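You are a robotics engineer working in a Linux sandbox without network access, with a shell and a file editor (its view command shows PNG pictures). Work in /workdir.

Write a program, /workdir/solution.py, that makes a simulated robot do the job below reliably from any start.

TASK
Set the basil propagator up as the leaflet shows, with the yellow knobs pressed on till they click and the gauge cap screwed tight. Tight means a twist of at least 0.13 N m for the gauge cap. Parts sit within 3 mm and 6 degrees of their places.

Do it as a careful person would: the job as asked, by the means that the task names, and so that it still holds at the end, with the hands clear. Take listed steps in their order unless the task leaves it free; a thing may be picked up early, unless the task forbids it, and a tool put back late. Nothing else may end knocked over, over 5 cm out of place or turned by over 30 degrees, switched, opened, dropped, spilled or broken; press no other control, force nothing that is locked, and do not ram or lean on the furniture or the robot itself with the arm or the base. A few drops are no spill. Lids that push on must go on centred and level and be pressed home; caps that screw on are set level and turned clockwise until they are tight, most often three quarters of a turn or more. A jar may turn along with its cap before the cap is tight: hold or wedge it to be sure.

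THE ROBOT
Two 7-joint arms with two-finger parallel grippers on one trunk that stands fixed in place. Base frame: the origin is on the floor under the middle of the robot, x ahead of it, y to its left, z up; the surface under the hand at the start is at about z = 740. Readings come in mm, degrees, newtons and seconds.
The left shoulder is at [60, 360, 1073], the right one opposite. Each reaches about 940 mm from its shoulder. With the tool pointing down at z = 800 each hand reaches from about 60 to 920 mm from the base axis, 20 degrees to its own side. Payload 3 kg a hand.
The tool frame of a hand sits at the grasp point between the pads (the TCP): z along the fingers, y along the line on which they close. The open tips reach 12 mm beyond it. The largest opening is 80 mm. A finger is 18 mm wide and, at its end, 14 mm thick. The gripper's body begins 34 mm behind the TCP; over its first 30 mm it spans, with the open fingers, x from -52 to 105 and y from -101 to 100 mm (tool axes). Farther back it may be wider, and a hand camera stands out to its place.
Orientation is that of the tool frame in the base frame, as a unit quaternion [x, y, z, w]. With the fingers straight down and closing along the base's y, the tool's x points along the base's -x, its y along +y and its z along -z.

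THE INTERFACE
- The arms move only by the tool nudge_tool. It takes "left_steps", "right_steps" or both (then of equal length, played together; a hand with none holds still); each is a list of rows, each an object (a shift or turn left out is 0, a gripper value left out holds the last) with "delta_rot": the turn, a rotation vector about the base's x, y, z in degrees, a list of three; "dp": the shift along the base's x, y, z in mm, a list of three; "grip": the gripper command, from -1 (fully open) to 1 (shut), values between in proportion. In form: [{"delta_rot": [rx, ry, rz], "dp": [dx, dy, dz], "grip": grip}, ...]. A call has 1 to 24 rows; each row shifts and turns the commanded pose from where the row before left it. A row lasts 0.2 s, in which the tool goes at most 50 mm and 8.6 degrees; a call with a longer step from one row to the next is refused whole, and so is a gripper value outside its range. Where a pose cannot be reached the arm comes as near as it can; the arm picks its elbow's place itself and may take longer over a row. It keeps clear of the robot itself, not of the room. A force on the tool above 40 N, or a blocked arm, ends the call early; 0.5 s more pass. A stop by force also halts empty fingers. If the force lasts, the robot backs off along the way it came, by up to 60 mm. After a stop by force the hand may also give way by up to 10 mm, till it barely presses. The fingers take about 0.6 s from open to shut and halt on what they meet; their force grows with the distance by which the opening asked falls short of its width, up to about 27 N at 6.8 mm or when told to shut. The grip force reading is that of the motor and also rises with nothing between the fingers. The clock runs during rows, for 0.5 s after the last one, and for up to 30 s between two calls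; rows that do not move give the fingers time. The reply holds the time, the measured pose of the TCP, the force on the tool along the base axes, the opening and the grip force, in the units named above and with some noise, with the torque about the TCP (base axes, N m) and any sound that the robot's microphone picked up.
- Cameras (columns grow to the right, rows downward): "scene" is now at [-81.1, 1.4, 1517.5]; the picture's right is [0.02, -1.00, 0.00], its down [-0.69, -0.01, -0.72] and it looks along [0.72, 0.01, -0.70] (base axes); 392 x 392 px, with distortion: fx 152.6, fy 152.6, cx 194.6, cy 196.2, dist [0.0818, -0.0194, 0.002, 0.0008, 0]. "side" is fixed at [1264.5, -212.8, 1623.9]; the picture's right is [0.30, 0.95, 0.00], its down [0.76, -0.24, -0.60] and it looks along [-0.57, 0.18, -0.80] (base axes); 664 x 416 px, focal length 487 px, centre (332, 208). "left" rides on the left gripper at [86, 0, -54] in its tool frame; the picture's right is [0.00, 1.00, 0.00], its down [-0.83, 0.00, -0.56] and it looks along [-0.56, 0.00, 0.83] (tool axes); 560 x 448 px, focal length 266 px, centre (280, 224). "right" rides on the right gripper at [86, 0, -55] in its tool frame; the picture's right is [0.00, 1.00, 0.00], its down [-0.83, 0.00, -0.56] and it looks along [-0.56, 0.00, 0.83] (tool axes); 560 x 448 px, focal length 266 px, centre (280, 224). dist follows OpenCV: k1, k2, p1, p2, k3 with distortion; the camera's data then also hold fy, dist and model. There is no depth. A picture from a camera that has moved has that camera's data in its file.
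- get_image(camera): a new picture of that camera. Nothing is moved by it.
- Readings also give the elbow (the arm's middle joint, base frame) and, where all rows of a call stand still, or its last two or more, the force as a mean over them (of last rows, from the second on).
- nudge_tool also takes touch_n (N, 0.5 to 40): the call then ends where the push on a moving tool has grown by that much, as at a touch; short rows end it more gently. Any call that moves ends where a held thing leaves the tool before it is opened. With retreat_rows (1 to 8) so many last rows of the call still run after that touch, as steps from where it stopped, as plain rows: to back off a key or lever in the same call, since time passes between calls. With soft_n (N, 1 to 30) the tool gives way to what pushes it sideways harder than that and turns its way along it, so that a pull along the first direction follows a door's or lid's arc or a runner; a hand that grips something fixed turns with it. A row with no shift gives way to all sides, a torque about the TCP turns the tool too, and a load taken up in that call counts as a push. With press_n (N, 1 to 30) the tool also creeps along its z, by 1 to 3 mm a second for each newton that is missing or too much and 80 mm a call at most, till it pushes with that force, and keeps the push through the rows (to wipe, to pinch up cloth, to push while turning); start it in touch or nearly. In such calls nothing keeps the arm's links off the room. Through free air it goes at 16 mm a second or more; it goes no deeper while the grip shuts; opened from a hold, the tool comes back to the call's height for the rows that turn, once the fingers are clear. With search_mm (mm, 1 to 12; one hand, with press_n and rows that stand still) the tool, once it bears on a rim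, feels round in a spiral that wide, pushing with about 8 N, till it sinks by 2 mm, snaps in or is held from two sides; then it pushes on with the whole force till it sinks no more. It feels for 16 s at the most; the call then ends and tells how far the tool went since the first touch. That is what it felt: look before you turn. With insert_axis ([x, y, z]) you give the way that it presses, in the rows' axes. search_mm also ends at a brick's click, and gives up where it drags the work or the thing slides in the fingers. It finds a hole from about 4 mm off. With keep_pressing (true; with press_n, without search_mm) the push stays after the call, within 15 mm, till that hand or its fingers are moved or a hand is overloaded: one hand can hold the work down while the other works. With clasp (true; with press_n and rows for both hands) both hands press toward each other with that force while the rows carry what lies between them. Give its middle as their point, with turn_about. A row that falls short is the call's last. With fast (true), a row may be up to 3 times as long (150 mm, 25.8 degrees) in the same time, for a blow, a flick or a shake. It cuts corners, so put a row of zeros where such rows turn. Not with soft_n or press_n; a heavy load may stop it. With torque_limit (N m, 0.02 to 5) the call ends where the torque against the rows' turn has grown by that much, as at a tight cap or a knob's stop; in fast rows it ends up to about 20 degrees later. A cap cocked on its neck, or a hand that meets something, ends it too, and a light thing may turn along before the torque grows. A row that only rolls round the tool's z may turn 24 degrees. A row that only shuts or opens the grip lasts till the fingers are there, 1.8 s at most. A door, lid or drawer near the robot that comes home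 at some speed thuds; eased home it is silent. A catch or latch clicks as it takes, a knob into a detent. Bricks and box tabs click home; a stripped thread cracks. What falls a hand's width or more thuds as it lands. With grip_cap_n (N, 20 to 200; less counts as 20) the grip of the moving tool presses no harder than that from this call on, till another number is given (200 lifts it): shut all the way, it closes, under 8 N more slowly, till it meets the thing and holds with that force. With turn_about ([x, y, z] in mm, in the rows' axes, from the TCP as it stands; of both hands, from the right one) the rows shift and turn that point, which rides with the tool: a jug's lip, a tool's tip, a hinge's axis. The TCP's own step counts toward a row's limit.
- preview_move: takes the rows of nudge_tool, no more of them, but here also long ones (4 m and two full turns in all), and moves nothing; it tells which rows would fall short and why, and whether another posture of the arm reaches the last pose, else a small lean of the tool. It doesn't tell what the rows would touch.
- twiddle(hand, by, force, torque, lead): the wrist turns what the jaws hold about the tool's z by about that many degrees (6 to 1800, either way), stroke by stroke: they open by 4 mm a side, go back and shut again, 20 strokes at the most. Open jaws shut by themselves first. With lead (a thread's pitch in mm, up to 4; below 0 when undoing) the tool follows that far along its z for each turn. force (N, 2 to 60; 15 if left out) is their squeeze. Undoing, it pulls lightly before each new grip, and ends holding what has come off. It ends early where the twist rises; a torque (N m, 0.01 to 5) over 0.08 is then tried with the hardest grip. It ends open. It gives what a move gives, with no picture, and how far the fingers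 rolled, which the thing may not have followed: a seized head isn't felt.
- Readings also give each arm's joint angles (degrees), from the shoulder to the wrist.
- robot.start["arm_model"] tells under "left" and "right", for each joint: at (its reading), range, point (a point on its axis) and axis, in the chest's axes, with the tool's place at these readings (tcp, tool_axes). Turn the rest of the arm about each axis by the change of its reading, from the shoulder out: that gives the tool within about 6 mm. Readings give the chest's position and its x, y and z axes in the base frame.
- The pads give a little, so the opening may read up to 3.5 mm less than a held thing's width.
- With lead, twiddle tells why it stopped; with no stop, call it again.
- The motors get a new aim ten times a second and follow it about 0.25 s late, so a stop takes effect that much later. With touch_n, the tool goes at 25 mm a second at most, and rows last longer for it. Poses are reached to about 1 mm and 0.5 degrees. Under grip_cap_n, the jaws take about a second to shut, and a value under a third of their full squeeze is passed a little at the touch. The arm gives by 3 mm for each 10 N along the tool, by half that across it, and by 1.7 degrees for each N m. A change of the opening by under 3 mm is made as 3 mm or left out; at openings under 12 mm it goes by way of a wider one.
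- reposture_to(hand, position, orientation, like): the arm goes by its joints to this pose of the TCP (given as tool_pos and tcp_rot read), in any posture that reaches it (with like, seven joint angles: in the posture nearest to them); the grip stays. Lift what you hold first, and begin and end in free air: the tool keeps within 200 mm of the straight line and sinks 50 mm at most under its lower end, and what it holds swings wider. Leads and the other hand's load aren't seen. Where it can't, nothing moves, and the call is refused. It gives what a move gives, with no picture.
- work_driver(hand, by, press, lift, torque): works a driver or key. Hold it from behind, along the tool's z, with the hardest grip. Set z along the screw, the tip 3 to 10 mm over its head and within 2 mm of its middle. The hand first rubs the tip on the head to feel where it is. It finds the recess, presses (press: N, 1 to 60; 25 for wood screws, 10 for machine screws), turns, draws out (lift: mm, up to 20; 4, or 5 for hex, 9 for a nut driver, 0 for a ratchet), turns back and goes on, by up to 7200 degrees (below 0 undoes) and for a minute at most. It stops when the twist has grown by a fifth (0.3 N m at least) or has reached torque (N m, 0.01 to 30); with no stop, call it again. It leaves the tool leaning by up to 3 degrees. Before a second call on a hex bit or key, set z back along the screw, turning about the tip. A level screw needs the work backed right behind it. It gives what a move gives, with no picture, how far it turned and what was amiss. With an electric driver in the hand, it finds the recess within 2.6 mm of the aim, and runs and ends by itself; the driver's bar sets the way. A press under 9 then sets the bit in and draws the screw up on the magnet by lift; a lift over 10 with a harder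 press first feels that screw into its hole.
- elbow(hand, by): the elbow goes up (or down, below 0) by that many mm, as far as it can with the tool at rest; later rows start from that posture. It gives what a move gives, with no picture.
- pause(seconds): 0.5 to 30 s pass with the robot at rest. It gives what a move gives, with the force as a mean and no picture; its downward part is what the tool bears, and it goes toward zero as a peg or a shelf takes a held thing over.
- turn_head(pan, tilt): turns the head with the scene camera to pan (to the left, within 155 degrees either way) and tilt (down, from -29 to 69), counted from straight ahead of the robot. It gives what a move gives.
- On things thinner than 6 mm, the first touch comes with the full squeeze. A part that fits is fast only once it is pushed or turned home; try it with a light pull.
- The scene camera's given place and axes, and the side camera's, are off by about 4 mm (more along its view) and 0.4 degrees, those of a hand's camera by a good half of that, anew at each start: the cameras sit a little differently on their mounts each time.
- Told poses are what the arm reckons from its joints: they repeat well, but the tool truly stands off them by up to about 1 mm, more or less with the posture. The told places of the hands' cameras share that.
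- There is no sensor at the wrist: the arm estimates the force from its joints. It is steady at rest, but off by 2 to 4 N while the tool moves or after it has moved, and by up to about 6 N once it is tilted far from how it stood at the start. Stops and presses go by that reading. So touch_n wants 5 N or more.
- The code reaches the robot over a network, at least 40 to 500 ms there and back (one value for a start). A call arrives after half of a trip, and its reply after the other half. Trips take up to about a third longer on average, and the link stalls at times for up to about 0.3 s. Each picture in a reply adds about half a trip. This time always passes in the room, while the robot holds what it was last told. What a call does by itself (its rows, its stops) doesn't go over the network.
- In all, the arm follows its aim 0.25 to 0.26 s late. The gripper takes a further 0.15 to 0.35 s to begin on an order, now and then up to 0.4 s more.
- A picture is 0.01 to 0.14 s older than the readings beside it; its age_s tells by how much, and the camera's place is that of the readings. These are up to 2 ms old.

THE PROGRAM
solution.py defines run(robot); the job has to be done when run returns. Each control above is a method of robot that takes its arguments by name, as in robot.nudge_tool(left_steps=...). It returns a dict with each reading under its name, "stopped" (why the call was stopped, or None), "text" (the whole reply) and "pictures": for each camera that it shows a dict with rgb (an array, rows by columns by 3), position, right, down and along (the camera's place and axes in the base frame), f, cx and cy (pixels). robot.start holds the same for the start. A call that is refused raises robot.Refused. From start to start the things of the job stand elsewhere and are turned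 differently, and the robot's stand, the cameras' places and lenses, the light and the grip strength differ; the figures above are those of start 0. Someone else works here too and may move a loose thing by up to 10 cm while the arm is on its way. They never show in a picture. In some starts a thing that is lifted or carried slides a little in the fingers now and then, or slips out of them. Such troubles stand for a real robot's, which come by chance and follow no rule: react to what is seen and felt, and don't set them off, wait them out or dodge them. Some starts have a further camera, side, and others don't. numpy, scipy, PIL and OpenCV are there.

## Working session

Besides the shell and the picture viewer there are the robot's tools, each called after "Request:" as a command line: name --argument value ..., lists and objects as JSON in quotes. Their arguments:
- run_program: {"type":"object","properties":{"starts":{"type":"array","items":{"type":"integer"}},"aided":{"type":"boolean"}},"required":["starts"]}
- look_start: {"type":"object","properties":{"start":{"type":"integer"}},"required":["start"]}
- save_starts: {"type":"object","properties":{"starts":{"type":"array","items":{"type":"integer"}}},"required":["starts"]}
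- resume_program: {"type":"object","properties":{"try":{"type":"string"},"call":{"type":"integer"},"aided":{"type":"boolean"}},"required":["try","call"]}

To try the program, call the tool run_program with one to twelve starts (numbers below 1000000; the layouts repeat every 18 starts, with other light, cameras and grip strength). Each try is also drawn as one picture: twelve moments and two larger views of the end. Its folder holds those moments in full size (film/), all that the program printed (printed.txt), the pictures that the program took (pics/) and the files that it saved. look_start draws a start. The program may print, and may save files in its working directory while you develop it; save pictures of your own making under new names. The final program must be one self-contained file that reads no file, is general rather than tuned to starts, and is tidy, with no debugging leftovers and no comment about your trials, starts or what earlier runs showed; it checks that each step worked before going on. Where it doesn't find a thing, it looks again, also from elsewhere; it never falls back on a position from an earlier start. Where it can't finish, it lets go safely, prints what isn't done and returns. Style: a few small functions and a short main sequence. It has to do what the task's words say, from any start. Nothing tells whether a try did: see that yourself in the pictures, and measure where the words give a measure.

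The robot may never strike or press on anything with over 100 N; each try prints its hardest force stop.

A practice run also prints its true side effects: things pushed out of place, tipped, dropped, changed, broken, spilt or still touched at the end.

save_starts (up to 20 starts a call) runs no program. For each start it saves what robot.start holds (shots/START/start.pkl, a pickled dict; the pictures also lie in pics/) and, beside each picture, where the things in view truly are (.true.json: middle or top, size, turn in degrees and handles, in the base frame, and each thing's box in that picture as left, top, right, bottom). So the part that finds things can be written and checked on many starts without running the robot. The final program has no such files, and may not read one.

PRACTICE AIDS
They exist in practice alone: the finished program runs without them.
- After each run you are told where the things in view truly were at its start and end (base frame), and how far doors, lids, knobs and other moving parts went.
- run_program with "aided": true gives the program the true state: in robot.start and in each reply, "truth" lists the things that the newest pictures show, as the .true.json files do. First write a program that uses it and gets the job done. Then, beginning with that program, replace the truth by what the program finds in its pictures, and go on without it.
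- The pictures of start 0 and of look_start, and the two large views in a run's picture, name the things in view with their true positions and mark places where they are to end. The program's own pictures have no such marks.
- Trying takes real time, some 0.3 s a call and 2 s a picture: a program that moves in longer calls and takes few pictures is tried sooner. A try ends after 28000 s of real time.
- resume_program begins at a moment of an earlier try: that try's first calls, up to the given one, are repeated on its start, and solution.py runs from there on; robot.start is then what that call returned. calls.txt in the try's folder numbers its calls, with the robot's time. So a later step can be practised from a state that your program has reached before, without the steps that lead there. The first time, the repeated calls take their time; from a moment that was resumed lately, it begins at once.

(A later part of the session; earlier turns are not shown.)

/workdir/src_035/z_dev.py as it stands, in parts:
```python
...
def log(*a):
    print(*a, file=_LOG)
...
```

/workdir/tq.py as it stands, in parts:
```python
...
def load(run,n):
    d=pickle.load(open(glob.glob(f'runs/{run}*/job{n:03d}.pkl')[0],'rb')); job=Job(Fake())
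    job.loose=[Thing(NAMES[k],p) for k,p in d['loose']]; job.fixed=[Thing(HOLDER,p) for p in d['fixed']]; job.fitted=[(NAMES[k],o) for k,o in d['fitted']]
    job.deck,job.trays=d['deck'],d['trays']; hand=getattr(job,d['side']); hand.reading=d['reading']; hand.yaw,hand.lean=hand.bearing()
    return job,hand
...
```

Request:
run_program --starts '[296,297,298,299,300,301,302,303,304,305]' --aided true

```text
start 296: the program ran to its end; ended at 1754 s after 856 calls; force stops 0; side effects: none; picture: runs/035_start296/film.png
truly, at the start (base frame, mm): propagator tank middle [672.0, -47.0, 778.0], turned -100.0 degrees; planting deck middle [679.0, 243.0, 758.0], turned -90.0 degrees; level float middle [859.0, 295.0, 796.0], turned -90.0 degrees; seedling pot middle [612.0, -275.0, 766.0], turned -91.0 degrees; basil seedling middle [610.0, -357.0, 780.0], turned 179.0 degrees; clear dome middle [608.0, -442.0, 776.0], turned -91.0 degrees; seedling pot middle [690.0, -277.0, 766.0], turned -91.0 degrees; basil seedling middle [688.0, -359.0, 780.0], turned -146.0 degrees; clear dome middle [686.0, -444.0, 776.0], turned -91.0 degrees; seedling pot middle [768.0, -279.0, 766.0], turned -91.0 degrees; basil seedling middle [766.0, -361.0, 780.0], turned -111.0 degrees; clear dome middle [764.0, -446.0, 776.0], turned -91.0 degrees; seedling pot middle [846.0, -281.0, 766.0], turned -91.0 degrees; basil seedling middle [844.0, -363.0, 780.0], turned -76.0 degrees; clear dome middle [842.0, -448.0, 776.0], turned -91.0 degrees; locking knob middle [813.0, 368.0, 751.0], turned -158.0 degrees
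truly, at the end (base frame, mm): propagator tank middle [645.0, -43.0, 778.0], turned -91.0 degrees; planting deck middle [645.0, -44.0, 814.0], turned -91.0 degrees; level float middle [645.0, -44.0, 793.0], turned -133.0 degrees; seedling pot middle [612.0, -275.0, 766.0], turned -91.0 degrees; basil seedling middle [610.0, -357.0, 780.0], turned 179.0 degrees; clear dome middle [608.0, -442.0, 776.0], turned -91.0 degrees; seedling pot middle [690.0, -277.0, 766.0], turned -91.0 degrees; basil seedling middle [688.0, -359.0, 780.0], turned -146.0 degrees; clear dome middle [686.0, -444.0, 776.0], turned -91.0 degrees; seedling pot middle [768.0, -279.0, 766.0], turned -91.0 degrees; basil seedling middle [766.0, -361.0, 780.0], turned -111.0 degrees; clear dome middle [764.0, -446.0, 776.0], turned -91.0 degrees; seedling pot middle [846.0, -281.0, 766.0], turned -91.0 degrees; basil seedling middle [844.0, -363.0, 780.0], turned -76.0 degrees; clear dome middle [842.0, -448.0, 776.0], turned -91.0 degrees; locking knob middle [714.0, 59.0, 814.0], turned -93.0 degrees
Trouble: dropped on purpose.
Trouble: dropped on purpose.
Trouble: the knob is not where it was seen.
Trouble: dropped on purpose.
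Trouble: dropped on purpose.
Trouble: the gauge cap is not in the fingers.
The propagator is set up.

start 297: the program ran to its end; ended at 1857 s after 917 calls; force stops 0; side effects: docker nut1 tipped; herb knob2 on the floor; docker nut1 was pushed out of place; picture: runs/035_start297/film.png
truly, at the start (base frame, mm): propagator tank middle [761.0, -92.0, 778.0], turned -162.0 degrees; planting deck middle [653.0, 192.0, 758.0], turned -88.0 degrees; level float middle [831.0, 248.0, 796.0], turned -88.0 degrees; seedling pot middle [625.0, -309.0, 766.0], turned -94.0 degrees; basil seedling middle [620.0, -391.0, 780.0], turned 176.0 degrees; clear dome middle [615.0, -475.0, 776.0], turned -94.0 degrees; seedling pot middle [703.0, -314.0, 766.0], turned -94.0 degrees; basil seedling middle [698.0, -395.0, 780.0], turned -149.0 degrees; clear dome middle [693.0, -480.0, 776.0], turned -94.0 degrees; seedling pot middle [781.0, -318.0, 766.0], turned -94.0 degrees; basil seedling middle [776.0, -400.0, 780.0], turned -114.0 degrees; clear dome middle [770.0, -485.0, 776.0], turned -94.0 degrees; seedling pot middle [859.0, -323.0, 766.0], turned -94.0 degrees; basil seedling middle [854.0, -405.0, 780.0], turned -79.0 degrees; clear dome middle [848.0, -490.0, 776.0], turned -94.0 degrees; locking knob middle [908.0, 258.0, 747.0], turned 150.0 degrees
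truly, at the end (base frame, mm): propagator tank middle [635.0, -88.0, 778.0], turned -90.0 degrees; planting deck middle [635.0, -89.0, 814.0], turned -90.0 degrees; level float middle [635.0, -89.0, 793.0], turned -107.0 degrees; seedling pot middle [625.0, -309.0, 766.0], turned -94.0 degrees; basil seedling middle [620.0, -391.0, 780.0], turned 176.0 degrees; clear dome middle [615.0, -475.0, 776.0], turned -94.0 degrees; seedling pot middle [703.0, -314.0, 766.0], turned -94.0 degrees; basil seedling middle [698.0, -395.0, 780.0], turned -149.0 degrees; clear dome middle [693.0, -480.0, 776.0], turned -94.0 degrees; seedling pot middle [781.0, -318.0, 766.0], turned -94.0 degrees; basil seedling middle [776.0, -400.0, 780.0], turned -114.0 degrees; clear dome middle [770.0, -485.0, 776.0], turned -94.0 degrees; seedling pot middle [859.0, -323.0, 766.0], turned -94.0 degrees; basil seedling middle [854.0, -405.0, 780.0], turned -79.0 degrees; clear dome middle [848.0, -490.0, 776.0], turned -94.0 degrees; locking knob middle [703.0, 15.0, 814.0], turned 47.0 degrees
Trouble: dropped on purpose.
Trouble: dropped on purpose.
Trouble: dropped on purpose.
Trouble: the fingers do not get round the knob.
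Trouble: the knob is not where it was seen.
Trouble: the knob is not where it was seen.
Trouble: the knob is not where it was seen.
GAVE UP knob the knob could not be brought to its place
Trouble: the gauge cap is not in the fingers.
The propagator is set up.

start 298: the program ran to its end; ended at 3222 s after 1680 calls; force stops 0; side effects: herb dome1 on the floor; picture: runs/035_start298/film.png
truly, at the start (base frame, mm): propagator tank middle [766.0, 4.0, 778.0], turned -21.0 degrees; planting deck middle [656.0, 297.0, 758.0], turned -92.0 degrees; level float middle [838.0, 340.0, 796.0], turned -92.0 degrees; seedling pot middle [584.0, -217.0, 766.0], turned -90.0 degrees; basil seedling middle [583.0, -299.0, 780.0], turned 180.0 degrees; clear dome middle [583.0, -384.0, 776.0], turned -90.0 degrees; seedling pot middle [662.0, -217.0, 766.0], turned -90.0 degrees; basil seedling middle [661.0, -299.0, 780.0], turned -145.0 degrees; clear dome middle [661.0, -384.0, 776.0], turned -90.0 degrees; seedling pot middle [740.0, -217.0, 766.0], turned -90.0 degrees; basil seedling middle [739.0, -299.0, 780.0], turned -110.0 degrees; clear dome middle [739.0, -384.0, 776.0], turned -90.0 degrees; seedling pot middle [818.0, -217.0, 766.0], turned -90.0 degrees; basil seedling middle [817.0, -299.0, 780.0], turned -75.0 degrees; clear dome middle [817.0, -384.0, 776.0], turned -90.0 degrees; locking knob middle [783.0, 318.0, 751.0], turned -4.0 degrees
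truly, at the end (base frame, mm): propagator tank middle [608.0, 10.0, 778.0], turned 89.0 degrees; planting deck middle [609.0, 10.0, 814.0], turned -91.0 degrees; level float middle [838.0, 340.0, 796.0], turned -92.0 degrees; seedling pot middle [651.0, -44.0, 794.0], turned -56.0 degrees; basil seedling middle [570.0, -42.0, 811.0], turned -140.0 degrees; clear dome middle [567.0, 64.0, 838.0], turned -47.0 degrees; seedling pot middle [568.0, 64.0, 794.0], turned -170.0 degrees; basil seedling middle [652.0, -45.0, 811.0], turned -137.0 degrees; clear dome middle [813.0, -150.0, 30.0], turned -116.0 degrees; seedling pot middle [569.0, -42.0, 794.0], turned -150.0 degrees; basil seedling middle [568.0, 64.0, 811.0], turned -50.0 degrees; clear dome middle [651.0, -43.0, 838.0], turned -65.0 degrees; seedling pot middle [652.0, 61.0, 794.0], turned -90.0 degrees; basil seedling middle [653.0, 61.0, 811.0], turned -43.0 degrees; clear dome middle [651.0, 62.0, 838.0], turned -57.0 degrees; locking knob middle [783.0, 318.0, 751.0], turned -4.0 degrees
Trouble: dropped on purpose.
Trouble: dropped on purpose.
Trouble: dropped on purpose.
Trouble: dropped on purpose.
Trouble: dropped on purpose.
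Trouble: no dome is to be found.
Trouble: no dome is to be found.
Trouble: no dome is to be found.
Trouble: no dome is to be found.
GAVE UP dome the dome could not be brought to its place
Trouble: no dome is to be found.
Trouble: no dome is to be found.
Trouble: no dome is to be found.
Trouble: no dome is to be found.
Trouble: no dome is to be found.
CRASH TimeoutError: practice time is up

start 299: the program ran to its end; ended at 1817 s after 853 calls; force stops 0; side effects: none; picture: runs/035_start299/film.png
truly, at the start (base frame, mm): propagator tank middle [809.0, -38.0, 778.0], turned -84.0 degrees; planting deck middle [661.0, 252.0, 758.0], turned -93.0 degrees; level float middle [843.0, 292.0, 796.0], turned -93.0 degrees; seedling pot middle [624.0, -265.0, 766.0], turned -84.0 degrees; basil seedling middle [632.0, -347.0, 780.0], turned -174.0 degrees; clear dome middle [641.0, -432.0, 776.0], turned -84.0 degrees; seedling pot middle [701.0, -257.0, 766.0], turned -84.0 degrees; basil seedling middle [710.0, -339.0, 780.0], turned -139.0 degrees; clear dome middle [718.0, -424.0, 776.0], turned -84.0 degrees; seedling pot middle [779.0, -249.0, 766.0], turned -84.0 degrees; basil seedling middle [787.0, -331.0, 780.0], turned -104.0 degrees; clear dome middle [796.0, -416.0, 776.0], turned -84.0 degrees; seedling pot middle [857.0, -242.0, 766.0], turned -84.0 degrees; basil seedling middle [865.0, -323.0, 780.0], turned -69.0 degrees; clear dome middle [874.0, -408.0, 776.0], turned -84.0 degrees; locking knob middle [786.0, 292.0, 751.0], turned 156.0 degrees
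truly, at the end (base frame, mm): propagator tank middle [638.0, -43.0, 778.0], turned -90.0 degrees; planting deck middle [637.0, -43.0, 814.0], turned -90.0 degrees; level float middle [637.0, -43.0, 793.0], turned -127.0 degrees; seedling pot middle [624.0, -265.0, 766.0], turned -84.0 degrees; basil seedling middle [632.0, -347.0, 780.0], turned -174.0 degrees; clear dome middle [641.0, -432.0, 776.0], turned -84.0 degrees; seedling pot middle [701.0, -257.0, 766.0], turned -84.0 degrees; basil seedling middle [710.0, -339.0, 780.0], turned -139.0 degrees; clear dome middle [718.0, -424.0, 776.0], turned -84.0 degrees; seedling pot middle [779.0, -249.0, 766.0], turned -84.0 degrees; basil seedling middle [787.0, -331.0, 780.0], turned -104.0 degrees; clear dome middle [796.0, -416.0, 776.0], turned -84.0 degrees; seedling pot middle [857.0, -242.0, 766.0], turned -84.0 degrees; basil seedling middle [865.0, -323.0, 780.0], turned -69.0 degrees; clear dome middle [874.0, -408.0, 776.0], turned -84.0 degrees; locking knob middle [569.0, -146.0, 814.0], turned 152.0 degrees
Trouble: the knob is not where it was seen.
Trouble: dropped on purpose.
Trouble: dropped on purpose.
Trouble: dropped on purpose.
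Trouble: dropped on purpose.
Trouble: dropped on purpose.
Trouble: no gauge cap is to be found.
Trouble: the gauge cap cannot be reached.
Trouble: the gauge cap cannot be reached.
Trouble: the gauge cap cannot be reached.
GAVE UP gauge cap the gauge cap could not be brought to its place
The propagator is set up.

start 300: the program ran to its end; ended at 3252 s after 1798 calls; force stops 0; side effects: herb dome0 on the floor; picture: runs/035_start300/film.png
truly, at the start (base frame, mm): propagator tank middle [838.0, -54.0, 778.0], turned -100.0 degrees; planting deck middle [659.0, 237.0, 758.0], turned -89.0 degrees; level float middle [838.0, 290.0, 796.0], turned -89.0 degrees; seedling pot middle [620.0, -258.0, 766.0], turned -92.0 degrees; basil seedling middle [618.0, -340.0, 780.0], turned 178.0 degrees; clear dome middle [615.0, -425.0, 776.0], turned -92.0 degrees; seedling pot middle [698.0, -261.0, 766.0], turned -92.0 degrees; basil seedling middle [695.0, -343.0, 780.0], turned -147.0 degrees; clear dome middle [693.0, -428.0, 776.0], turned -92.0 degrees; seedling pot middle [776.0, -263.0, 766.0], turned -92.0 degrees; basil seedling middle [773.0, -345.0, 780.0], turned -112.0 degrees; clear dome middle [771.0, -430.0, 776.0], turned -92.0 degrees; seedling pot middle [854.0, -265.0, 766.0], turned -92.0 degrees; basil seedling middle [851.0, -347.0, 780.0], turned -77.0 degrees; clear dome middle [849.0, -432.0, 776.0], turned -92.0 degrees; locking knob middle [910.0, 240.0, 747.0], turned -78.0 degrees
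truly, at the end (base frame, mm): propagator tank middle [637.0, -48.0, 778.0], turned -90.0 degrees; planting deck middle [636.0, -48.0, 814.0], turned -90.0 degrees; level float middle [838.0, 290.0, 796.0], turned -89.0 degrees; seedling pot middle [678.0, 4.0, 794.0], turned -21.0 degrees; basil seedling middle [678.0, -102.0, 811.0], turned -178.0 degrees; clear dome middle [279.0, -391.0, 30.0], turned -99.0 degrees; seedling pot middle [677.0, -101.0, 794.0], turned -98.0 degrees; basil seedling middle [678.0, 4.0, 811.0], turned -119.0 degrees; clear dome middle [677.0, -102.0, 838.0], turned -63.0 degrees; seedling pot middle [595.0, 5.0, 794.0], turned -106.0 degrees; basil seedling middle [595.0, 4.0, 811.0], turned -79.0 degrees; clear dome middle [679.0, 3.0, 838.0], turned -55.0 degrees; seedling pot middle [596.0, -102.0, 794.0], turned -102.0 degrees; basil seedling middle [595.0, -102.0, 811.0], turned 132.0 degrees; clear dome middle [595.0, 4.0, 838.0], turned 54.0 degrees; locking knob middle [910.0, 240.0, 747.0], turned -78.0 degrees
Trouble: dropped on purpose.
Trouble: dropped on purpose.
Trouble: the seedling is not seen in the fingers.
Trouble: dropped on purpose.
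Trouble: dropped on purpose.
Trouble: dropped on purpose.
Trouble: dropped on purpose.
Trouble: no dome is to be found.
Trouble: no dome is to be found.
Trouble: no dome is to be found.
Trouble: no dome is to be found.
Trouble: no dome is to be found.
GAVE UP dome the dome could not be brought to its place
Trouble: no dome is to be found.
Trouble: no dome is to be found.
Trouble: no dome is to be found.
Trouble: no dome is to be found.
Trouble: no dome is to be found.
CRASH TimeoutError: practice time is up

start 301: the program ran to its end; ended at 1808 s after 798 calls; force stops 0; side effects: none; picture: runs/035_start301/film.png
truly, at the start (base frame, mm): propagator tank middle [785.0, -24.0, 778.0], turned 174.0 degrees; planting deck middle [648.0, 234.0, 758.0], turned -89.0 degrees; level float middle [827.0, 288.0, 796.0], turned -89.0 degrees; seedling pot middle [619.0, -254.0, 766.0], turned -97.0 degrees; basil seedling middle [609.0, -335.0, 780.0], turned 173.0 degrees; clear dome middle [599.0, -419.0, 776.0], turned -97.0 degrees; seedling pot middle [696.0, -263.0, 766.0], turned -97.0 degrees; basil seedling middle [686.0, -344.0, 780.0], turned -152.0 degrees; clear dome middle [676.0, -429.0, 776.0], turned -97.0 degrees; seedling pot middle [773.0, -272.0, 766.0], turned -97.0 degrees; basil seedling middle [764.0, -354.0, 780.0], turned -117.0 degrees; clear dome middle [753.0, -438.0, 776.0], turned -97.0 degrees; seedling pot middle [851.0, -282.0, 766.0], turned -97.0 degrees; basil seedling middle [841.0, -363.0, 780.0], turned -82.0 degrees; clear dome middle [831.0, -447.0, 776.0], turned -97.0 degrees; locking knob middle [892.0, 259.0, 747.0], turned 36.0 degrees
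truly, at the end (base frame, mm): propagator tank middle [620.0, -48.0, 778.0], turned -89.0 degrees; planting deck middle [621.0, -49.0, 814.0], turned -89.0 degrees; level float middle [619.0, -48.0, 793.0], turned -125.0 degrees; seedling pot middle [619.0, -254.0, 766.0], turned -97.0 degrees; basil seedling middle [609.0, -335.0, 780.0], turned 173.0 degrees; clear dome middle [599.0, -419.0, 776.0], turned -97.0 degrees; seedling pot middle [696.0, -263.0, 766.0], turned -97.0 degrees; basil seedling middle [686.0, -344.0, 780.0], turned -152.0 degrees; clear dome middle [676.0, -429.0, 776.0], turned -97.0 degrees; seedling pot middle [773.0, -272.0, 766.0], turned -97.0 degrees; basil seedling middle [764.0, -354.0, 780.0], turned -117.0 degrees; clear dome middle [753.0, -438.0, 776.0], turned -97.0 degrees; seedling pot middle [851.0, -282.0, 766.0], turned -97.0 degrees; basil seedling middle [841.0, -363.0, 780.0], turned -82.0 degrees; clear dome middle [831.0, -447.0, 776.0], turned -97.0 degrees; locking knob middle [980.0, 341.0, 748.0], turned -107.0 degrees
Trouble: dropped on purpose.
Trouble: dropped on purpose.
Trouble: dropped on purpose.
Trouble: no knob is to be found.
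Trouble: no knob is to be found.
Trouble: no knob is to be found.
Trouble: no knob is to be found.
GAVE UP knob the knob could not be brought to its place
Trouble: dropped on purpose.
Trouble: dropped on purpose.
The propagator is set up.

start 302: the program ran to its end; ended at 1456 s after 783 calls; force stops 0; side effects: none; picture: runs/035_start302/film.png
truly, at the start (base frame, mm): propagator tank middle [694.0, -78.0, 778.0], turned 9.0 degrees; planting deck middle [681.0, 241.0, 758.0], turned -91.0 degrees; level float middle [862.0, 288.0, 796.0], turned -91.0 degrees; seedling pot middle [601.0, -262.0, 766.0], turned -91.0 degrees; basil seedling middle [599.0, -344.0, 780.0], turned 179.0 degrees; clear dome middle [597.0, -429.0, 776.0], turned -91.0 degrees; seedling pot middle [679.0, -264.0, 766.0], turned -91.0 degrees; basil seedling middle [677.0, -346.0, 780.0], turned -146.0 degrees; clear dome middle [675.0, -431.0, 776.0], turned -91.0 degrees; seedling pot middle [757.0, -266.0, 766.0], turned -91.0 degrees; basil seedling middle [755.0, -348.0, 780.0], turned -111.0 degrees; clear dome middle [753.0, -433.0, 776.0], turned -91.0 degrees; seedling pot middle [835.0, -268.0, 766.0], turned -91.0 degrees; basil seedling middle [833.0, -350.0, 780.0], turned -76.0 degrees; clear dome middle [831.0, -435.0, 776.0], turned -91.0 degrees; locking knob middle [896.0, 338.0, 751.0], turned -57.0 degrees
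truly, at the end (base frame, mm): propagator tank middle [628.0, -45.0, 778.0], turned 89.0 degrees; planting deck middle [629.0, -45.0, 814.0], turned -91.0 degrees; level float middle [626.0, -44.0, 793.0], turned -135.0 degrees; seedling pot middle [601.0, -262.0, 766.0], turned -91.0 degrees; basil seedling middle [599.0, -344.0, 780.0], turned 179.0 degrees; clear dome middle [597.0, -429.0, 776.0], turned -91.0 degrees; seedling pot middle [679.0, -264.0, 766.0], turned -91.0 degrees; basil seedling middle [677.0, -346.0, 780.0], turned -146.0 degrees; clear dome middle [675.0, -431.0, 776.0], turned -91.0 degrees; seedling pot middle [757.0, -266.0, 766.0], turned -91.0 degrees; basil seedling middle [755.0, -348.0, 780.0], turned -111.0 degrees; clear dome middle [753.0, -433.0, 776.0], turned -91.0 degrees; seedling pot middle [835.0, -268.0, 766.0], turned -91.0 degrees; basil seedling middle [833.0, -350.0, 780.0], turned -76.0 degrees; clear dome middle [831.0, -435.0, 776.0], turned -91.0 degrees; locking knob middle [696.0, 57.0, 814.0], turned -73.0 degrees
Trouble: dropped on purpose.
Trouble: dropped on purpose.
Trouble: dropped on purpose.
Trouble: the gauge cap is not in the fingers.
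The propagator is set up.

start 303: the program ran to its end; ended at 1723 s after 858 calls; force stops 0; side effects: none; picture: runs/035_start303/film.png
truly, at the start (base frame, mm): propagator tank middle [736.0, -60.0, 778.0], turned 86.0 degrees; planting deck middle [665.0, 237.0, 758.0], turned -87.0 degrees; level float middle [843.0, 295.0, 796.0], turned -87.0 degrees; seedling pot middle [593.0, -273.0, 766.0], turned -91.0 degrees; basil seedling middle [592.0, -355.0, 780.0], turned 179.0 degrees; clear dome middle [591.0, -440.0, 776.0], turned -91.0 degrees; seedling pot middle [671.0, -274.0, 766.0], turned -91.0 degrees; basil seedling middle [670.0, -356.0, 780.0], turned -146.0 degrees; clear dome middle [669.0, -441.0, 776.0], turned -91.0 degrees; seedling pot middle [749.0, -275.0, 766.0], turned -91.0 degrees; basil seedling middle [748.0, -357.0, 780.0], turned -111.0 degrees; clear dome middle [747.0, -442.0, 776.0], turned -91.0 degrees; seedling pot middle [827.0, -276.0, 766.0], turned -91.0 degrees; basil seedling middle [826.0, -358.0, 780.0], turned -76.0 degrees; clear dome middle [825.0, -443.0, 776.0], turned -91.0 degrees; locking knob middle [864.0, 363.0, 751.0], turned 92.0 degrees
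truly, at the end (base frame, mm): propagator tank middle [623.0, -47.0, 778.0], turned 90.0 degrees; planting deck middle [623.0, -46.0, 814.0], turned -90.0 degrees; level float middle [623.0, -45.0, 793.0], turned 155.0 degrees; seedling pot middle [593.0, -273.0, 766.0], turned -91.0 degrees; basil seedling middle [592.0, -355.0, 780.0], turned 179.0 degrees; clear dome middle [591.0, -440.0, 776.0], turned -91.0 degrees; seedling pot middle [671.0, -274.0, 766.0], turned -91.0 degrees; basil seedling middle [670.0, -356.0, 780.0], turned -146.0 degrees; clear dome middle [669.0, -441.0, 776.0], turned -91.0 degrees; seedling pot middle [749.0, -275.0, 766.0], turned -91.0 degrees; basil seedling middle [748.0, -357.0, 780.0], turned -111.0 degrees; clear dome middle [747.0, -442.0, 776.0], turned -91.0 degrees; seedling pot middle [827.0, -276.0, 766.0], turned -91.0 degrees; basil seedling middle [826.0, -358.0, 780.0], turned -76.0 degrees; clear dome middle [825.0, -443.0, 776.0], turned -91.0 degrees; locking knob middle [555.0, -150.0, 814.0], turned 46.0 degrees
Trouble: dropped on purpose.
Trouble: dropped on purpose.
Trouble: the knob cannot be reached.
Trouble: the knob cannot be reached.
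Trouble: the knob cannot be reached.
Trouble: the knob cannot be reached.
Trouble: the knob cannot be reached.
GAVE UP knob the knob could not be brought to its place
Trouble: dropped on purpose.
Trouble: dropped on purpose.
Trouble: the gauge cap cannot be reached.
Trouble: the gauge cap cannot be reached.
Trouble: the gauge cap cannot be reached.
Trouble: the gauge cap cannot be reached.
GAVE UP gauge cap the gauge cap could not be brought to its place
The propagator is set up.

start 304: the program ran to its end; ended at 1653 s after 1026 calls; force stops 0; side effects: none; picture: runs/035_start304/film.png
truly, at the start (base frame, mm): propagator tank middle [791.0, -49.0, 778.0], turned -16.0 degrees; planting deck middle [684.0, 241.0, 758.0], turned -87.0 degrees; level float middle [861.0, 300.0, 796.0], turned -87.0 degrees; seedling pot middle [609.0, -272.0, 766.0], turned -91.0 degrees; basil seedling middle [607.0, -354.0, 780.0], turned 179.0 degrees; clear dome middle [605.0, -439.0, 776.0], turned -91.0 degrees; seedling pot middle [686.0, -274.0, 766.0], turned -91.0 degrees; basil seedling middle [685.0, -356.0, 780.0], turned -146.0 degrees; clear dome middle [683.0, -441.0, 776.0], turned -91.0 degrees; seedling pot middle [764.0, -275.0, 766.0], turned -91.0 degrees; basil seedling middle [763.0, -357.0, 780.0], turned -111.0 degrees; clear dome middle [761.0, -442.0, 776.0], turned -91.0 degrees; seedling pot middle [842.0, -277.0, 766.0], turned -91.0 degrees; basil seedling middle [841.0, -359.0, 780.0], turned -76.0 degrees; clear dome middle [839.0, -444.0, 776.0], turned -91.0 degrees; locking knob middle [828.0, 370.0, 751.0], turned -85.0 degrees
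truly, at the end (base frame, mm): propagator tank middle [634.0, -38.0, 778.0], turned 90.0 degrees; planting deck middle [635.0, -38.0, 814.0], turned -90.0 degrees; level float middle [861.0, 300.0, 796.0], turned -87.0 degrees; seedling pot middle [676.0, -91.0, 794.0], turned -56.0 degrees; basil seedling middle [594.0, -91.0, 811.0], turned -114.0 degrees; clear dome middle [593.0, 15.0, 838.0], turned -47.0 degrees; seedling pot middle [593.0, 14.0, 794.0], turned -164.0 degrees; basil seedling middle [675.0, 14.0, 811.0], turned -115.0 degrees; clear dome middle [676.0, -92.0, 838.0], turned -59.0 degrees; seedling pot middle [593.0, -91.0, 794.0], turned -145.0 degrees; basil seedling middle [676.0, -92.0, 811.0], turned -87.0 degrees; clear dome middle [593.0, -91.0, 838.0], turned -14.0 degrees; seedling pot middle [675.0, 14.0, 794.0], turned -105.0 degrees; basil seedling middle [592.0, 13.0, 811.0], turned -41.0 degrees; clear dome middle [675.0, 13.0, 838.0], turned -54.0 degrees; locking knob middle [828.0, 370.0, 751.0], turned -85.0 degrees
Trouble: dropped on purpose.
Trouble: dropped on purpose.
Trouble: dropped on purpose.
Trouble: dropped on purpose.
Trouble: the dome is not where it was seen.
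Trouble: dropped on purpose.
Trouble: no dome is to be found.
The propagator is set up.

start 305: the program ran to its end; ended at 1867 s after 944 calls; force stops 0; side effects: none; picture: runs/035_start305/film.png
truly, at the start (base frame, mm): propagator tank middle [782.0, -51.0, 778.0], turned 4.0 degrees; planting deck middle [667.0, 249.0, 758.0], turned -88.0 degrees; level float middle [845.0, 303.0, 796.0], turned -88.0 degrees; seedling pot middle [616.0, -267.0, 766.0], turned -92.0 degrees; basil seedling middle [614.0, -349.0, 780.0], turned 178.0 degrees; clear dome middle [611.0, -434.0, 776.0], turned -92.0 degrees; seedling pot middle [694.0, -269.0, 766.0], turned -92.0 degrees; basil seedling middle [692.0, -351.0, 780.0], turned -147.0 degrees; clear dome middle [689.0, -436.0, 776.0], turned -92.0 degrees; seedling pot middle [772.0, -271.0, 766.0], turned -92.0 degrees; basil seedling middle [770.0, -353.0, 780.0], turned -112.0 degrees; clear dome middle [767.0, -438.0, 776.0], turned -92.0 degrees; seedling pot middle [850.0, -274.0, 766.0], turned -92.0 degrees; basil seedling middle [848.0, -356.0, 780.0], turned -77.0 degrees; clear dome middle [845.0, -440.0, 776.0], turned -92.0 degrees; locking knob middle [870.0, 355.0, 751.0], turned 137.0 degrees
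truly, at the end (base frame, mm): propagator tank middle [642.0, -33.0, 778.0], turned 90.0 degrees; planting deck middle [642.0, -32.0, 814.0], turned -90.0 degrees; level float middle [817.0, 329.0, 753.0], turned 8.0 degrees; seedling pot middle [616.0, -267.0, 766.0], turned -92.0 degrees; basil seedling middle [614.0, -349.0, 780.0], turned 178.0 degrees; clear dome middle [611.0, -434.0, 776.0], turned -92.0 degrees; seedling pot middle [694.0, -269.0, 766.0], turned -92.0 degrees; basil seedling middle [692.0, -351.0, 780.0], turned -147.0 degrees; clear dome middle [689.0, -436.0, 776.0], turned -92.0 degrees; seedling pot middle [772.0, -271.0, 766.0], turned -92.0 degrees; basil seedling middle [770.0, -353.0, 780.0], turned -112.0 degrees; clear dome middle [767.0, -438.0, 776.0], turned -92.0 degrees; seedling pot middle [850.0, -274.0, 766.0], turned -92.0 degrees; basil seedling middle [848.0, -356.0, 780.0], turned -77.0 degrees; clear dome middle [845.0, -440.0, 776.0], turned -92.0 degrees; locking knob middle [574.0, 70.0, 814.0], turned 123.0 degrees
Trouble: dropped on purpose.
Trouble: dropped on purpose.
Trouble: dropped on purpose.
Trouble: the fingers did not close on the float.
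Trouble: the fingers did not close on the float.
Trouble: the fingers did not close on the float.
Trouble: the fingers did not close on the float.
GAVE UP float the float could not be brought to its place
Trouble: dropped on purpose.
Trouble: no gauge cap is to be found.
Trouble: no gauge cap is to be found.
Trouble: no gauge cap is to be found.
Trouble: no gauge cap is to be found.
GAVE UP gauge cap the gauge cap could not be brought to its place
The propagator is set up.
```

```bash
cd /workdir; cat ev.py | head -30; for s in 297 299; do echo "=== $s"; grep -n "INSTALL\|DROP\|TROUBLE\|FETCH\|PUT\|SHOVE\|locate\|GAVE\|NOT SEATED\|^held\|cramped" runs/035_start$s/log.txt | awk '!/locate/ || ($0 ~ /\] 0\.[5-9]|\] 1\.0/)' | cut -c1-190 | tail -42; done
```

```text
import sys,glob,re
# ev.py RUN part [max lines per event]: condensed story of every install with a trouble
run,part=sys.argv[1:3]; cap=int(sys.argv[3]) if len(sys.argv)>3 else 12
def short(l):
    l=re.sub(r'-?\d+\.\d*(e-?\d+)?',lambda m:(f'{float(m.group()):.0f}' if abs(float(m.group()))>=3 else f'{float(m.group()):.2g}'),l)
    return re.sub(r' +',' ',l).replace('[ ','[').replace(' ]',']').strip()
for f in sorted(glob.glob(f'runs/{run}*/log.txt')):
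    ev=[]; cur=None
    for i,l in enumerate(open(f),1):
        if l.startswith('INSTALL'): cur=[l.split('(')[0][8:].strip(),i,[]]; ev.append(cur)
        if cur is None: continue
        if l.startswith('FETCH'):
            m=re.match(r'FETCH (.*?) \[(.*?)\] \[(.*?)\]',l); p=[float(x) for x in m[3].split()]; q=[float(x) for x in m[2].split()]
            import math
            cur[2].append(f'F({"" if m[1]==cur[0] else m[1]+" "}{p[0]:.0f},{p[1]:.0f} t{math.hypot(p[4],p[5]):.0f} l{q[0]:.0f} y{q[1]:.0f} g{q[3]:.0f})@{i}')
        elif l.startswith('PUT'):
            v=[float(x) for x in re.findall(r'-?\d+\.?\d*',l)]; cur[2].append(f'P(m{v[0]:.0f} {v[1]:.0f},{v[2]:.0f} y{v[4]:.0f} l{v[5]:.0f})')
        elif l.startswith('TROUBLE'): cur[2].append('T:'+' '.join(l.split()[1:-1]).replace('the '+cur[0],'').replace('dropped on purpose','DROP').strip())
        elif l.startswith('GAVE'): cur[2].append('GAVE UP')
        elif l.startswith('Traceback'): cur[2].append('CRASH')
        elif l.startswith('#') and re.search('passed its limit|blocked',l): cur[2].append('FORCE')
    for name,i,e in ev:
        if (part=='all' or name==part) and len(e)>1:
            print(f.split('/')[1][4:].replace('start',''),name,' '.join(e[:cap]), f'..+{len(e)-cap} {e[-1]}' if len(e)>cap else '')
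=== 297
753:  locate knob v[124] floor 744.0 [731.7 462.6 758.    0.    0.1 179.4] 0.59 tilt 179 low 743.2
763:  locate knob v[125, 126, 127, 128] floor 744.0 [677.5 471.8 754.3   0.   87.6 -15.1] 0.5 tilt 89 low 745.3
767:  locate knob v[129] floor 744.0 [729.2 469.9 753.3  -0.   56.9  67.2] 0.61 tilt 88 low 744.3
777:  locate knob v[130, 131, 132, 133] floor 744.0 [683.4 464.6 753.5   0.   -2.9 -79.9] 0.51 tilt 80 low 744.6
779:FETCH knob [20.  -2.1  0.  20.8] [683.4 464.6 753.5   0.   -2.9 -79.9] job013
784:TROUBLE the knob is not where it was seen 1271.2
791:NOT SEATED None
800:  locate knob v[138] floor 744.0 [732.4 462.2 757.9   0.    0.  179.2] 0.62 tilt 179 low 743.1
814:  locate knob v[143] floor 744.0 [682.6 468.7 753.3 -99.8  57.6 -67.5] 0.67 tilt 89 low 744.3
824:  locate knob v[144, 145, 146, 147] floor 744.0 [734.5 464.3 743.1   0.   -0.3   0.2] 0.8 tilt 0 low 743.1
825:FETCH knob [  0.    8.8 -34.2  29.8] [734.5 464.3 743.1   0.    0.    0. ] job014
838:cramped False short 9.418869698425283
840:held 10.3 36.2
842:PUT 39.3 [596.1 281.  771.9] 1.5856655002310536 0.0 [595.3 281.  744. ]
847:held at [594.5 280.6 768.5   1.5   0.    0.7] 0.6800448779770818
861:  locate knob v[150, 151, 152, 153] floor 744.0 [595.8 273.7 754.7  -0.  -88.  -17.8] 0.62 tilt 90 low 745.7
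863:FETCH knob [ 25.  -78.6   0.   11.9] [595.8 273.7 754.7  -0.  -88.  -17.8] job015
874:TROUBLE the knob is not where it was seen 1460.5
881:NOT SEATED None
890:  locate knob v[159] floor 744.0 [588.5 280.4 753.4   0.   -1.9  87.5] 0.79 tilt 88 low 744.4
900:  locate knob v[160, 161, 162, 163] floor 744.0 [593.1 273.8 755.5   0.  -89.7  16. ] 0.58 tilt 91 low 746.2
902:FETCH knob [  25.  -100.1    0.    12.4] [593.1 273.8 755.5   0.  -89.7  16. ] job016
913:TROUBLE the knob is not where it was seen 1529.8
920:NOT SEATED None
929:  locate knob v[169] floor 744.0 [588.9 280.1 753.    0.   -1.1  88. ] 0.82 tilt 88 low 744.0
939:  locate knob v[170, 171, 172, 173] floor 744.0 [593.2 273.6 755.2   0.  -90.1  14.7] 0.6 tilt 91 low 745.9
940:GAVE UP knob the knob could not be brought to its place
943:INSTALL float (0, 0, -56)
944:FETCH float [  0.  -21.5 -37.8   2.5] [604.1 145.5 743.2   0.    0.    0. ] job017
956:cramped False short 0.03274185022144138
958:held 10.3 35.7
988:INSTALL gauge cap (0, 0, 22)
989:FETCH gauge cap [  6.  -15.3 -37.9  15.1] [838.1 147.5 744.    0.    0.    0. ] job018
1003:cramped False short 0.06946237096144614
1005:held 26.6 35.9
1007:TROUBLE the gauge cap is not in the fingers 1653.9
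1014:NOT SEATED None
1021:  locate gauge cap v[184] floor 744.0 [838.8 148.4 743.7   0.    0.    0.1] 0.88 tilt 0 low 743.7
1031:  locate gauge cap v[185, 186, 187, 188] floor 744.0 [838.8 147.  742.4   0.   -0.1   0.1] 0.94 tilt 0 low 742.3
1032:FETCH gauge cap [  6.  -15.3 -37.9  15.1] [838.8 147.  742.4   0.    0.    0. ] job019
1048:cramped False short 0.314052285521484
1050:held 26.2 36.1
=== 299
752:INSTALL float (0, 0, -56)
753:FETCH float [  0.   -5.  -35.    2.5] [842.4 291.5 746.1   0.    0.    0. ] job014
765:cramped False short -0.4266772126416072
767:held 10.4 30.1
771:DROP float [795.2 296.  807.5  -5.    0.6  11.6]
774:TROUBLE dropped on purpose 1246.7
781:NOT SEATED None
789:  locate float v[119] floor 744.0 [793.6 295.9 744.4   0.   -0.1  -0.2] 0.92 tilt 0 low 744.3
799:  locate float v[120, 121, 122, 123] floor 744.0 [795.3 295.8 743.3   0.   -0.1  -0.1] 0.93 tilt 0 low 743.3
800:FETCH float [  0.   -5.  -35.    2.5] [795.3 295.8 743.3   0.    0.    0. ] job015
812:cramped False short 0.8610650059043792
814:held 10.4 29.8
847:INSTALL gauge cap (0, 0, 22)
848:FETCH gauge cap [  0.  -12.2 -35.   15. ] [836.6 191.9 744.9   0.    0.    0. ] job016
860:cramped False short 0.5558057194122057
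862:held 27.6 30.0
865:DROP gauge cap [847.3 189.9 835.6 -12.2  -2.8 -11.9]
868:TROUBLE dropped on purpose 1384.6
875:NOT SEATED None
883:  locate gauge cap v[134] floor 805.0 [ 734.3 -117.8  806.3    0.     1.    -0.3] 0.65 tilt 1 low 805.9
901:  locate gauge cap v[140] floor 744.0 [ 754.9 -165.8  802.5    0.     0.2  179.5] 0.5 tilt 180 low 745.4
915:TROUBLE no gauge cap is to be found 1476.5
922:NOT SEATED None
930:  locate gauge cap v[147] floor 805.0 [ 737.7 -118.8  805.1    0.     1.7   -1.9] 0.65 tilt 3 low 804.3
948:  locate gauge cap v[153] floor 744.0 [ 941.4   44.7  759.3 -100.4  -57.4   67.2] 0.75 tilt 88 low 740.4
958:  locate gauge cap v[154, 155, 156, 157] floor 744.0 [941.6  44.5 760.3   0.  -61.6  74.9] 0.79 tilt 97 low 739.7
959:FETCH gauge cap [  0.   0.   0. -99.] [941.6  44.5 760.3   0.  -61.6  74.9] job017
960:TROUBLE the gauge cap cannot be reached 1578.3
967:NOT SEATED None
975:  locate gauge cap v[161] floor 744.0 [931.9  48.2 766.5   0.  -62.   73.1] 0.82 tilt 96 low 746.1
985:  locate gauge cap v[162, 163, 164, 165] floor 744.0 [942.2  44.4 759.8  -0.  -62.6  72.8] 0.81 tilt 96 low 739.4
986:FETCH gauge cap [  0.   0.   0. -99.] [942.2  44.4 759.8  -0.  -62.6  72.8] job018
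987:TROUBLE the gauge cap cannot be reached 1640.1
994:NOT SEATED None
1002:  locate gauge cap v[169] floor 744.0 [928.7  50.2 767.8   0.  -62.5  71.1] 0.88 tilt 95 low 747.6
1012:  locate gauge cap v[170, 171, 172, 173] floor 744.0 [941.5  44.7 760.4   0.  -61.6  75.1] 0.8 tilt 97 low 739.8
1013:FETCH gauge cap [  0.   0.   0. -99.] [941.5  44.7 760.4   0.  -61.6  75.1] job019
1014:TROUBLE the gauge cap cannot be reached 1702.1
1021:NOT SEATED None
1030:  locate gauge cap v[177] floor 805.0 [ 736.9 -119.5  805.3    0.     1.3   -1.5] 0.66 tilt 2 low 804.6
1057:  locate gauge cap v[185] floor 805.0 [ 728.5 -152.6  818.    20.3   79.3   14.3] 0.5 tilt 81 low 799.3
1062:GAVE UP gauge cap the gauge cap could not be brought to its place
```

```bash
cd /workdir; cat dv.py | head -30; python3 dv.py 035_start297 3 0.8 124 144 146 1 2 6
```

```text
import glob,pickle,sys,os
from core import *
import core
np.set_printoptions(precision=1,suppress=True,linewidth=170)
def rundir(r): return sorted(glob.glob(f'runs/{r}*'))[0] if not os.path.isdir(str(r)) else r
def view(r,n,mount=None):
    d=pickle.load(open(f'{rundir(r)}/v{n:03d}.pkl','rb'))
    p=dict(d['pic']); p['rgb']=cv2.imdecode(p['rgb'],1)
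    v=View(p,d['tcp'],d['axes'],d['opening'],d['mount'] if mount is None else mount); v.d=d; v.n=n
    return v
def fits(r):
    f=open(f'{rundir(r)}/fits.pkl','rb'); out=[]
    while True:
        try: out.append(pickle.load(f))
        except EOFError: return out
def truth(r,n):
    return pickle.load(open(f'{rundir(r)}/t{n:03d}.pkl','rb'))
PARTS={x.name:x for k,x in list(vars(core).items())[::-1] if isinstance(x,Part)}; PARTS['pot rim']=POT_RIM
def draw(view,items,s=2,gain=0.8):
    im=cv2.resize((255*(view.picture['rgb'][:,:,::-1]/255.)**gain).astype(np.uint8),None,fx=s,fy=s,interpolation=cv2.INTER_CUBIC)
    for part,pose in items:
        P,N,E,W=find_edges(view,part,pose,2)
        for q,e,w in zip(view.project(placed(P,pose)),E,W):
            ok=w>0.5 and np.linalg.norm(q-e)<1
            cv2.circle(im,tuple(np.int32((q+.5)*s)),1,(0,255,0) if ok else (0,0,255),-1)
    im=im[::-1,::-1].copy()
    cv2.putText(im,str(getattr(view,'n','')),(5,25),0,0.8,(0,0,255),2)
    return im
def sheet(ims,cols=2,out='v/m.png'):
    ims=list(ims)
```

View /workdir/v/m.png

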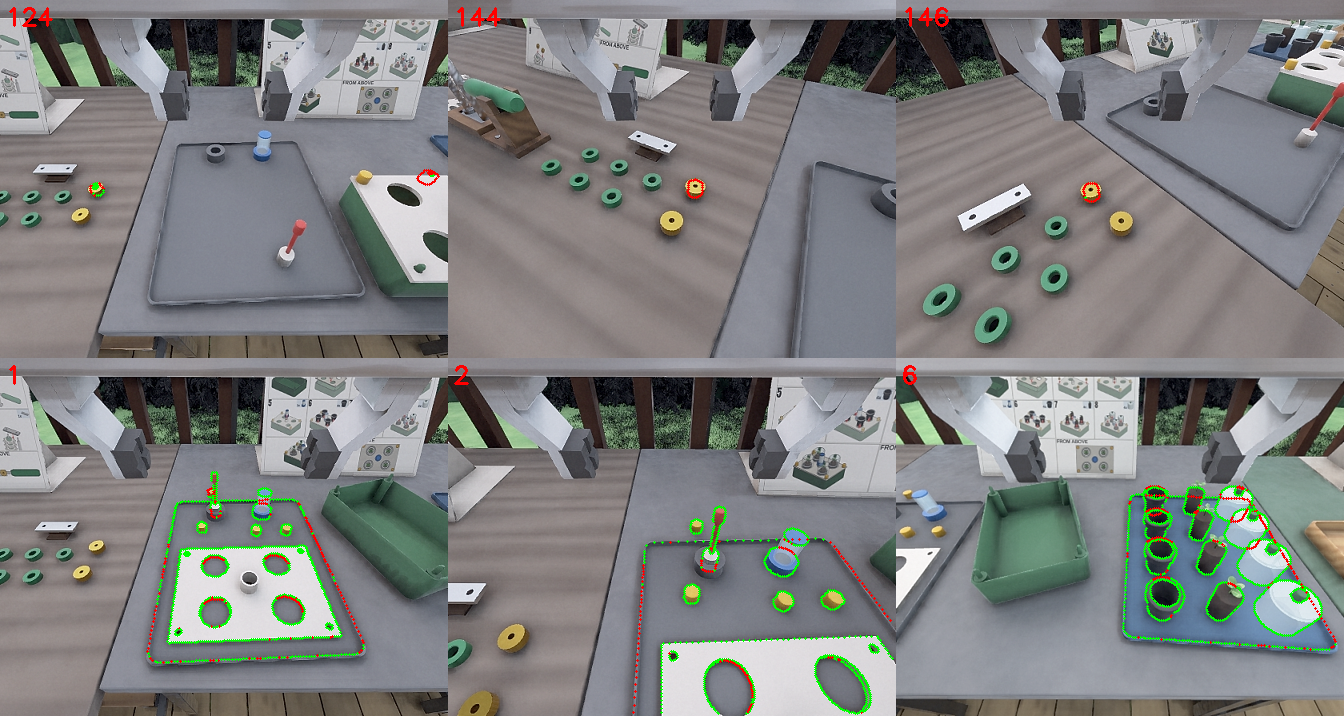

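```bash
cd /workdir; python3 - <<'E'
import glob,re,pickle,numpy as np
out=[];sep=[]
for f in sorted(glob.glob('runs/03*_start*/log.txt')):
    d=f.rsplit('/',1)[0]
    for l in open(f):
        if l.startswith('FETCH'):
            m=re.match(r'FETCH (.*?) \[(.*?)\] \[(.*?)\] (job\d+)',l)
            if not m: continue
            p=[float(x) for x in m[3].split()]
            try: j=pickle.load(open(f'{d}/{m[4]}.pkl','rb'))
            except Exception: continue
            y=j['trays']['left'][1]
            if 'right' in j['trays']: sep.append(j['trays']['right'][1]-y)
            out.append((round(p[1]-y),round(p[0]),m[1],d[5:]))
out=sorted(set(out)); print(out[:10]); print(out[-12:]); print(min(sep),max(sep))
E
for s in 303 305; do echo "=== $s"; grep -n "INSTALL\|DROP\|TROUBLE\|FETCH\|PUT\|SHOVE\|GAVE\|^held\|cramped" runs/035_start$s/log.txt | cut -c1-150 | tail -32 | grep -v "INSTALL knob"; done
```

```text
[(-724, 632, 'dome', '030_start251'), (-694, 625, 'dome', '034_start293'), (-692, 840, 'dome', '035_start304'), (-691, 629, 'dome', '034_start289'), (-691, 631, 'dome', '030_start253'), (-691, 707, 'dome', '034_start289'), (-691, 709, 'dome', '030_start253'), (-691, 762, 'dome', '035_start304'), (-691, 784, 'dome', '034_start289'), (-691, 786, 'dome', '030_start253')]
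[(124, 814, 'knob', '035_start296'), (126, 738, 'knob', '030_start254'), (126, 796, 'knob', '034_start284'), (126, 796, 'knob', '035_start302'), (126, 828, 'knob', '030_start250'), (126, 829, 'knob', '034_start286'), (127, 812, 'knob', '034_start288'), (130, 902, 'knob', '030_start254'), (130, 903, 'knob', '034_start290'), (178, 758, 'knob', '035_start296'), (269, 683, 'knob', '035_start297'), (269, 734, 'knob', '035_start297')]
-609.8889326296835 -582.7035825076458
=== 303
733:cramped False short -0.055097895180324485
735:held 10.5 26.7
738:DROP float [632.7 212.3 805.   -3.7  -0.7 -11.7]
741:TROUBLE dropped on purpose 1118.4
768:FETCH float [15.  -5.4  0.  28.9] [616.2 212.7 753.1   0.   -8.5 -90.1] job016
780:cramped False short 0.06799640679696495
782:held 11.1 26.2
784:PUT 7.3 [599.6 327.5 757.1] -78.34389107336335 18.0 [609.5 279.2 744. ]
788:held at [620.1 232.5 781.4 -78.2 -91.5 -19.4] 93.57339100626325
804:FETCH float [ 25.  -78.3   0.    9.2] [620.2 233.2 754.4  -0.  -91.3 -18.9] job017
817:cramped False short -0.19441081527475035
819:held 10.5 25.5
821:PUT 34.1 [609.9 316.  843.8] -73.72228784737705 -65.0 [607.6 324.2 744. ]
827:held at [608.4 321.8 769.8 -73.8  -2.9  -1.2] 3.1573267653343464
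844:FETCH float [  0.   -4.2 -35.8   2.5] [609.5 319.7 742.8   0.    0.    0. ] job018
856:cramped False short -0.034422540300852233
858:held 11.1 26.1
888:INSTALL gauge cap (0, 0, 22)
889:FETCH gauge cap [  6.  -11.9 -35.8  15.1] [848.7 194.3 743.2   0.    0.    0. ] job019
901:cramped False short -0.23054302239063418
903:held 27.2 26.1
906:DROP gauge cap [857.8 192.  806.4 -11.9  -2.2 -11.2]
909:TROUBLE dropped on purpose 1434.8
934:FETCH gauge cap [  0.   0.   0. -99.] [874.8 169.1 770.5  -0.   -9.1 109. ] job020
935:TROUBLE the gauge cap cannot be reached 1482.6
961:FETCH gauge cap [  0.   0.   0. -99.] [874.9 169.1 770.6   0.   -8.6 109.2] job021
962:TROUBLE the gauge cap cannot be reached 1538.9
988:FETCH gauge cap [  0.   0.   0. -99.] [874.8 169.1 770.5   0.   -8.2 109.1] job022
989:TROUBLE the gauge cap cannot be reached 1595.9
1015:FETCH gauge cap [  0.   0.   0. -99.] [874.8 169.3 770.6   0.   -8.1 109.1] job023
1016:TROUBLE the gauge cap cannot be reached 1652.8
1042:GAVE UP gauge cap the gauge cap could not be brought to its place
=== 305
760:PUT 39.5 [610.  337.8 791.6] -12.324903060142649 6.0 [609.8 337.9 744. ]
764:held at [610.4 337.8 769.5 -12.5  -0.1   0. ] 0.05476702954763368
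781:FETCH float [  0.   0.   0. -99.] [826.3 232.2 755.1  -0.  -93.   -7.5] job015
783:SHOVE 0.5 [823.7 215.7 766.5] [-1.1 53.9  0. ] 91.18187149475082 0
804:FETCH float [ 25.  -88.9   0.    9.5] [817.6 280.1 754.8  -0.  -93.2  -1.7] job016
818:cramped True short 7.606818706994886
820:held 0.0 22.6
821:TROUBLE the fingers did not close on the float 1285.5
848:FETCH float [ 25.  -88.8   0.    9.6] [817.7 279.8 754.8  -0.  -93.2  -1.9] job017
861:cramped True short 8.177293693612114
863:held 0.0 22.5
864:TROUBLE the fingers did not close on the float 1364.7
891:FETCH float [ 25.  -88.9   0.   10. ] [817.5 279.9 755.2  -0.  -93.2  -1.8] job018
904:cramped True short 7.535120052155207
906:held 0.0 23.1
907:TROUBLE the fingers did not close on the float 1444.5
934:FETCH float [ 25.  -88.9   0.   10. ] [817.6 280.  755.2  -0.  -93.1  -1.8] job019
947:cramped True short 7.103423553600351
949:held 0.0 22.9
950:TROUBLE the fingers did not close on the float 1522.2
976:GAVE UP float the float could not be brought to its place
979:INSTALL gauge cap (0, 0, 22)
980:FETCH gauge cap [  0.   -2.3 -34.1  15. ] [609.3 338.5 743.9   0.    0.    0. ] job020
992:cramped False short -0.7079613962861231
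994:held 27.8 28.5
997:DROP gauge cap [589.6 338.8 828.5  -2.4   1.   24.8]
1000:TROUBLE dropped on purpose 1605.9
1036:TROUBLE no gauge cap is to be found 1655.3
1072:TROUBLE no gauge cap is to be found 1705.7
1108:TROUBLE no gauge cap is to be found 1755.5
1144:TROUBLE no gauge cap is to be found 1805.7
1180:GAVE UP gauge cap the gauge cap could not be brought to its place
```

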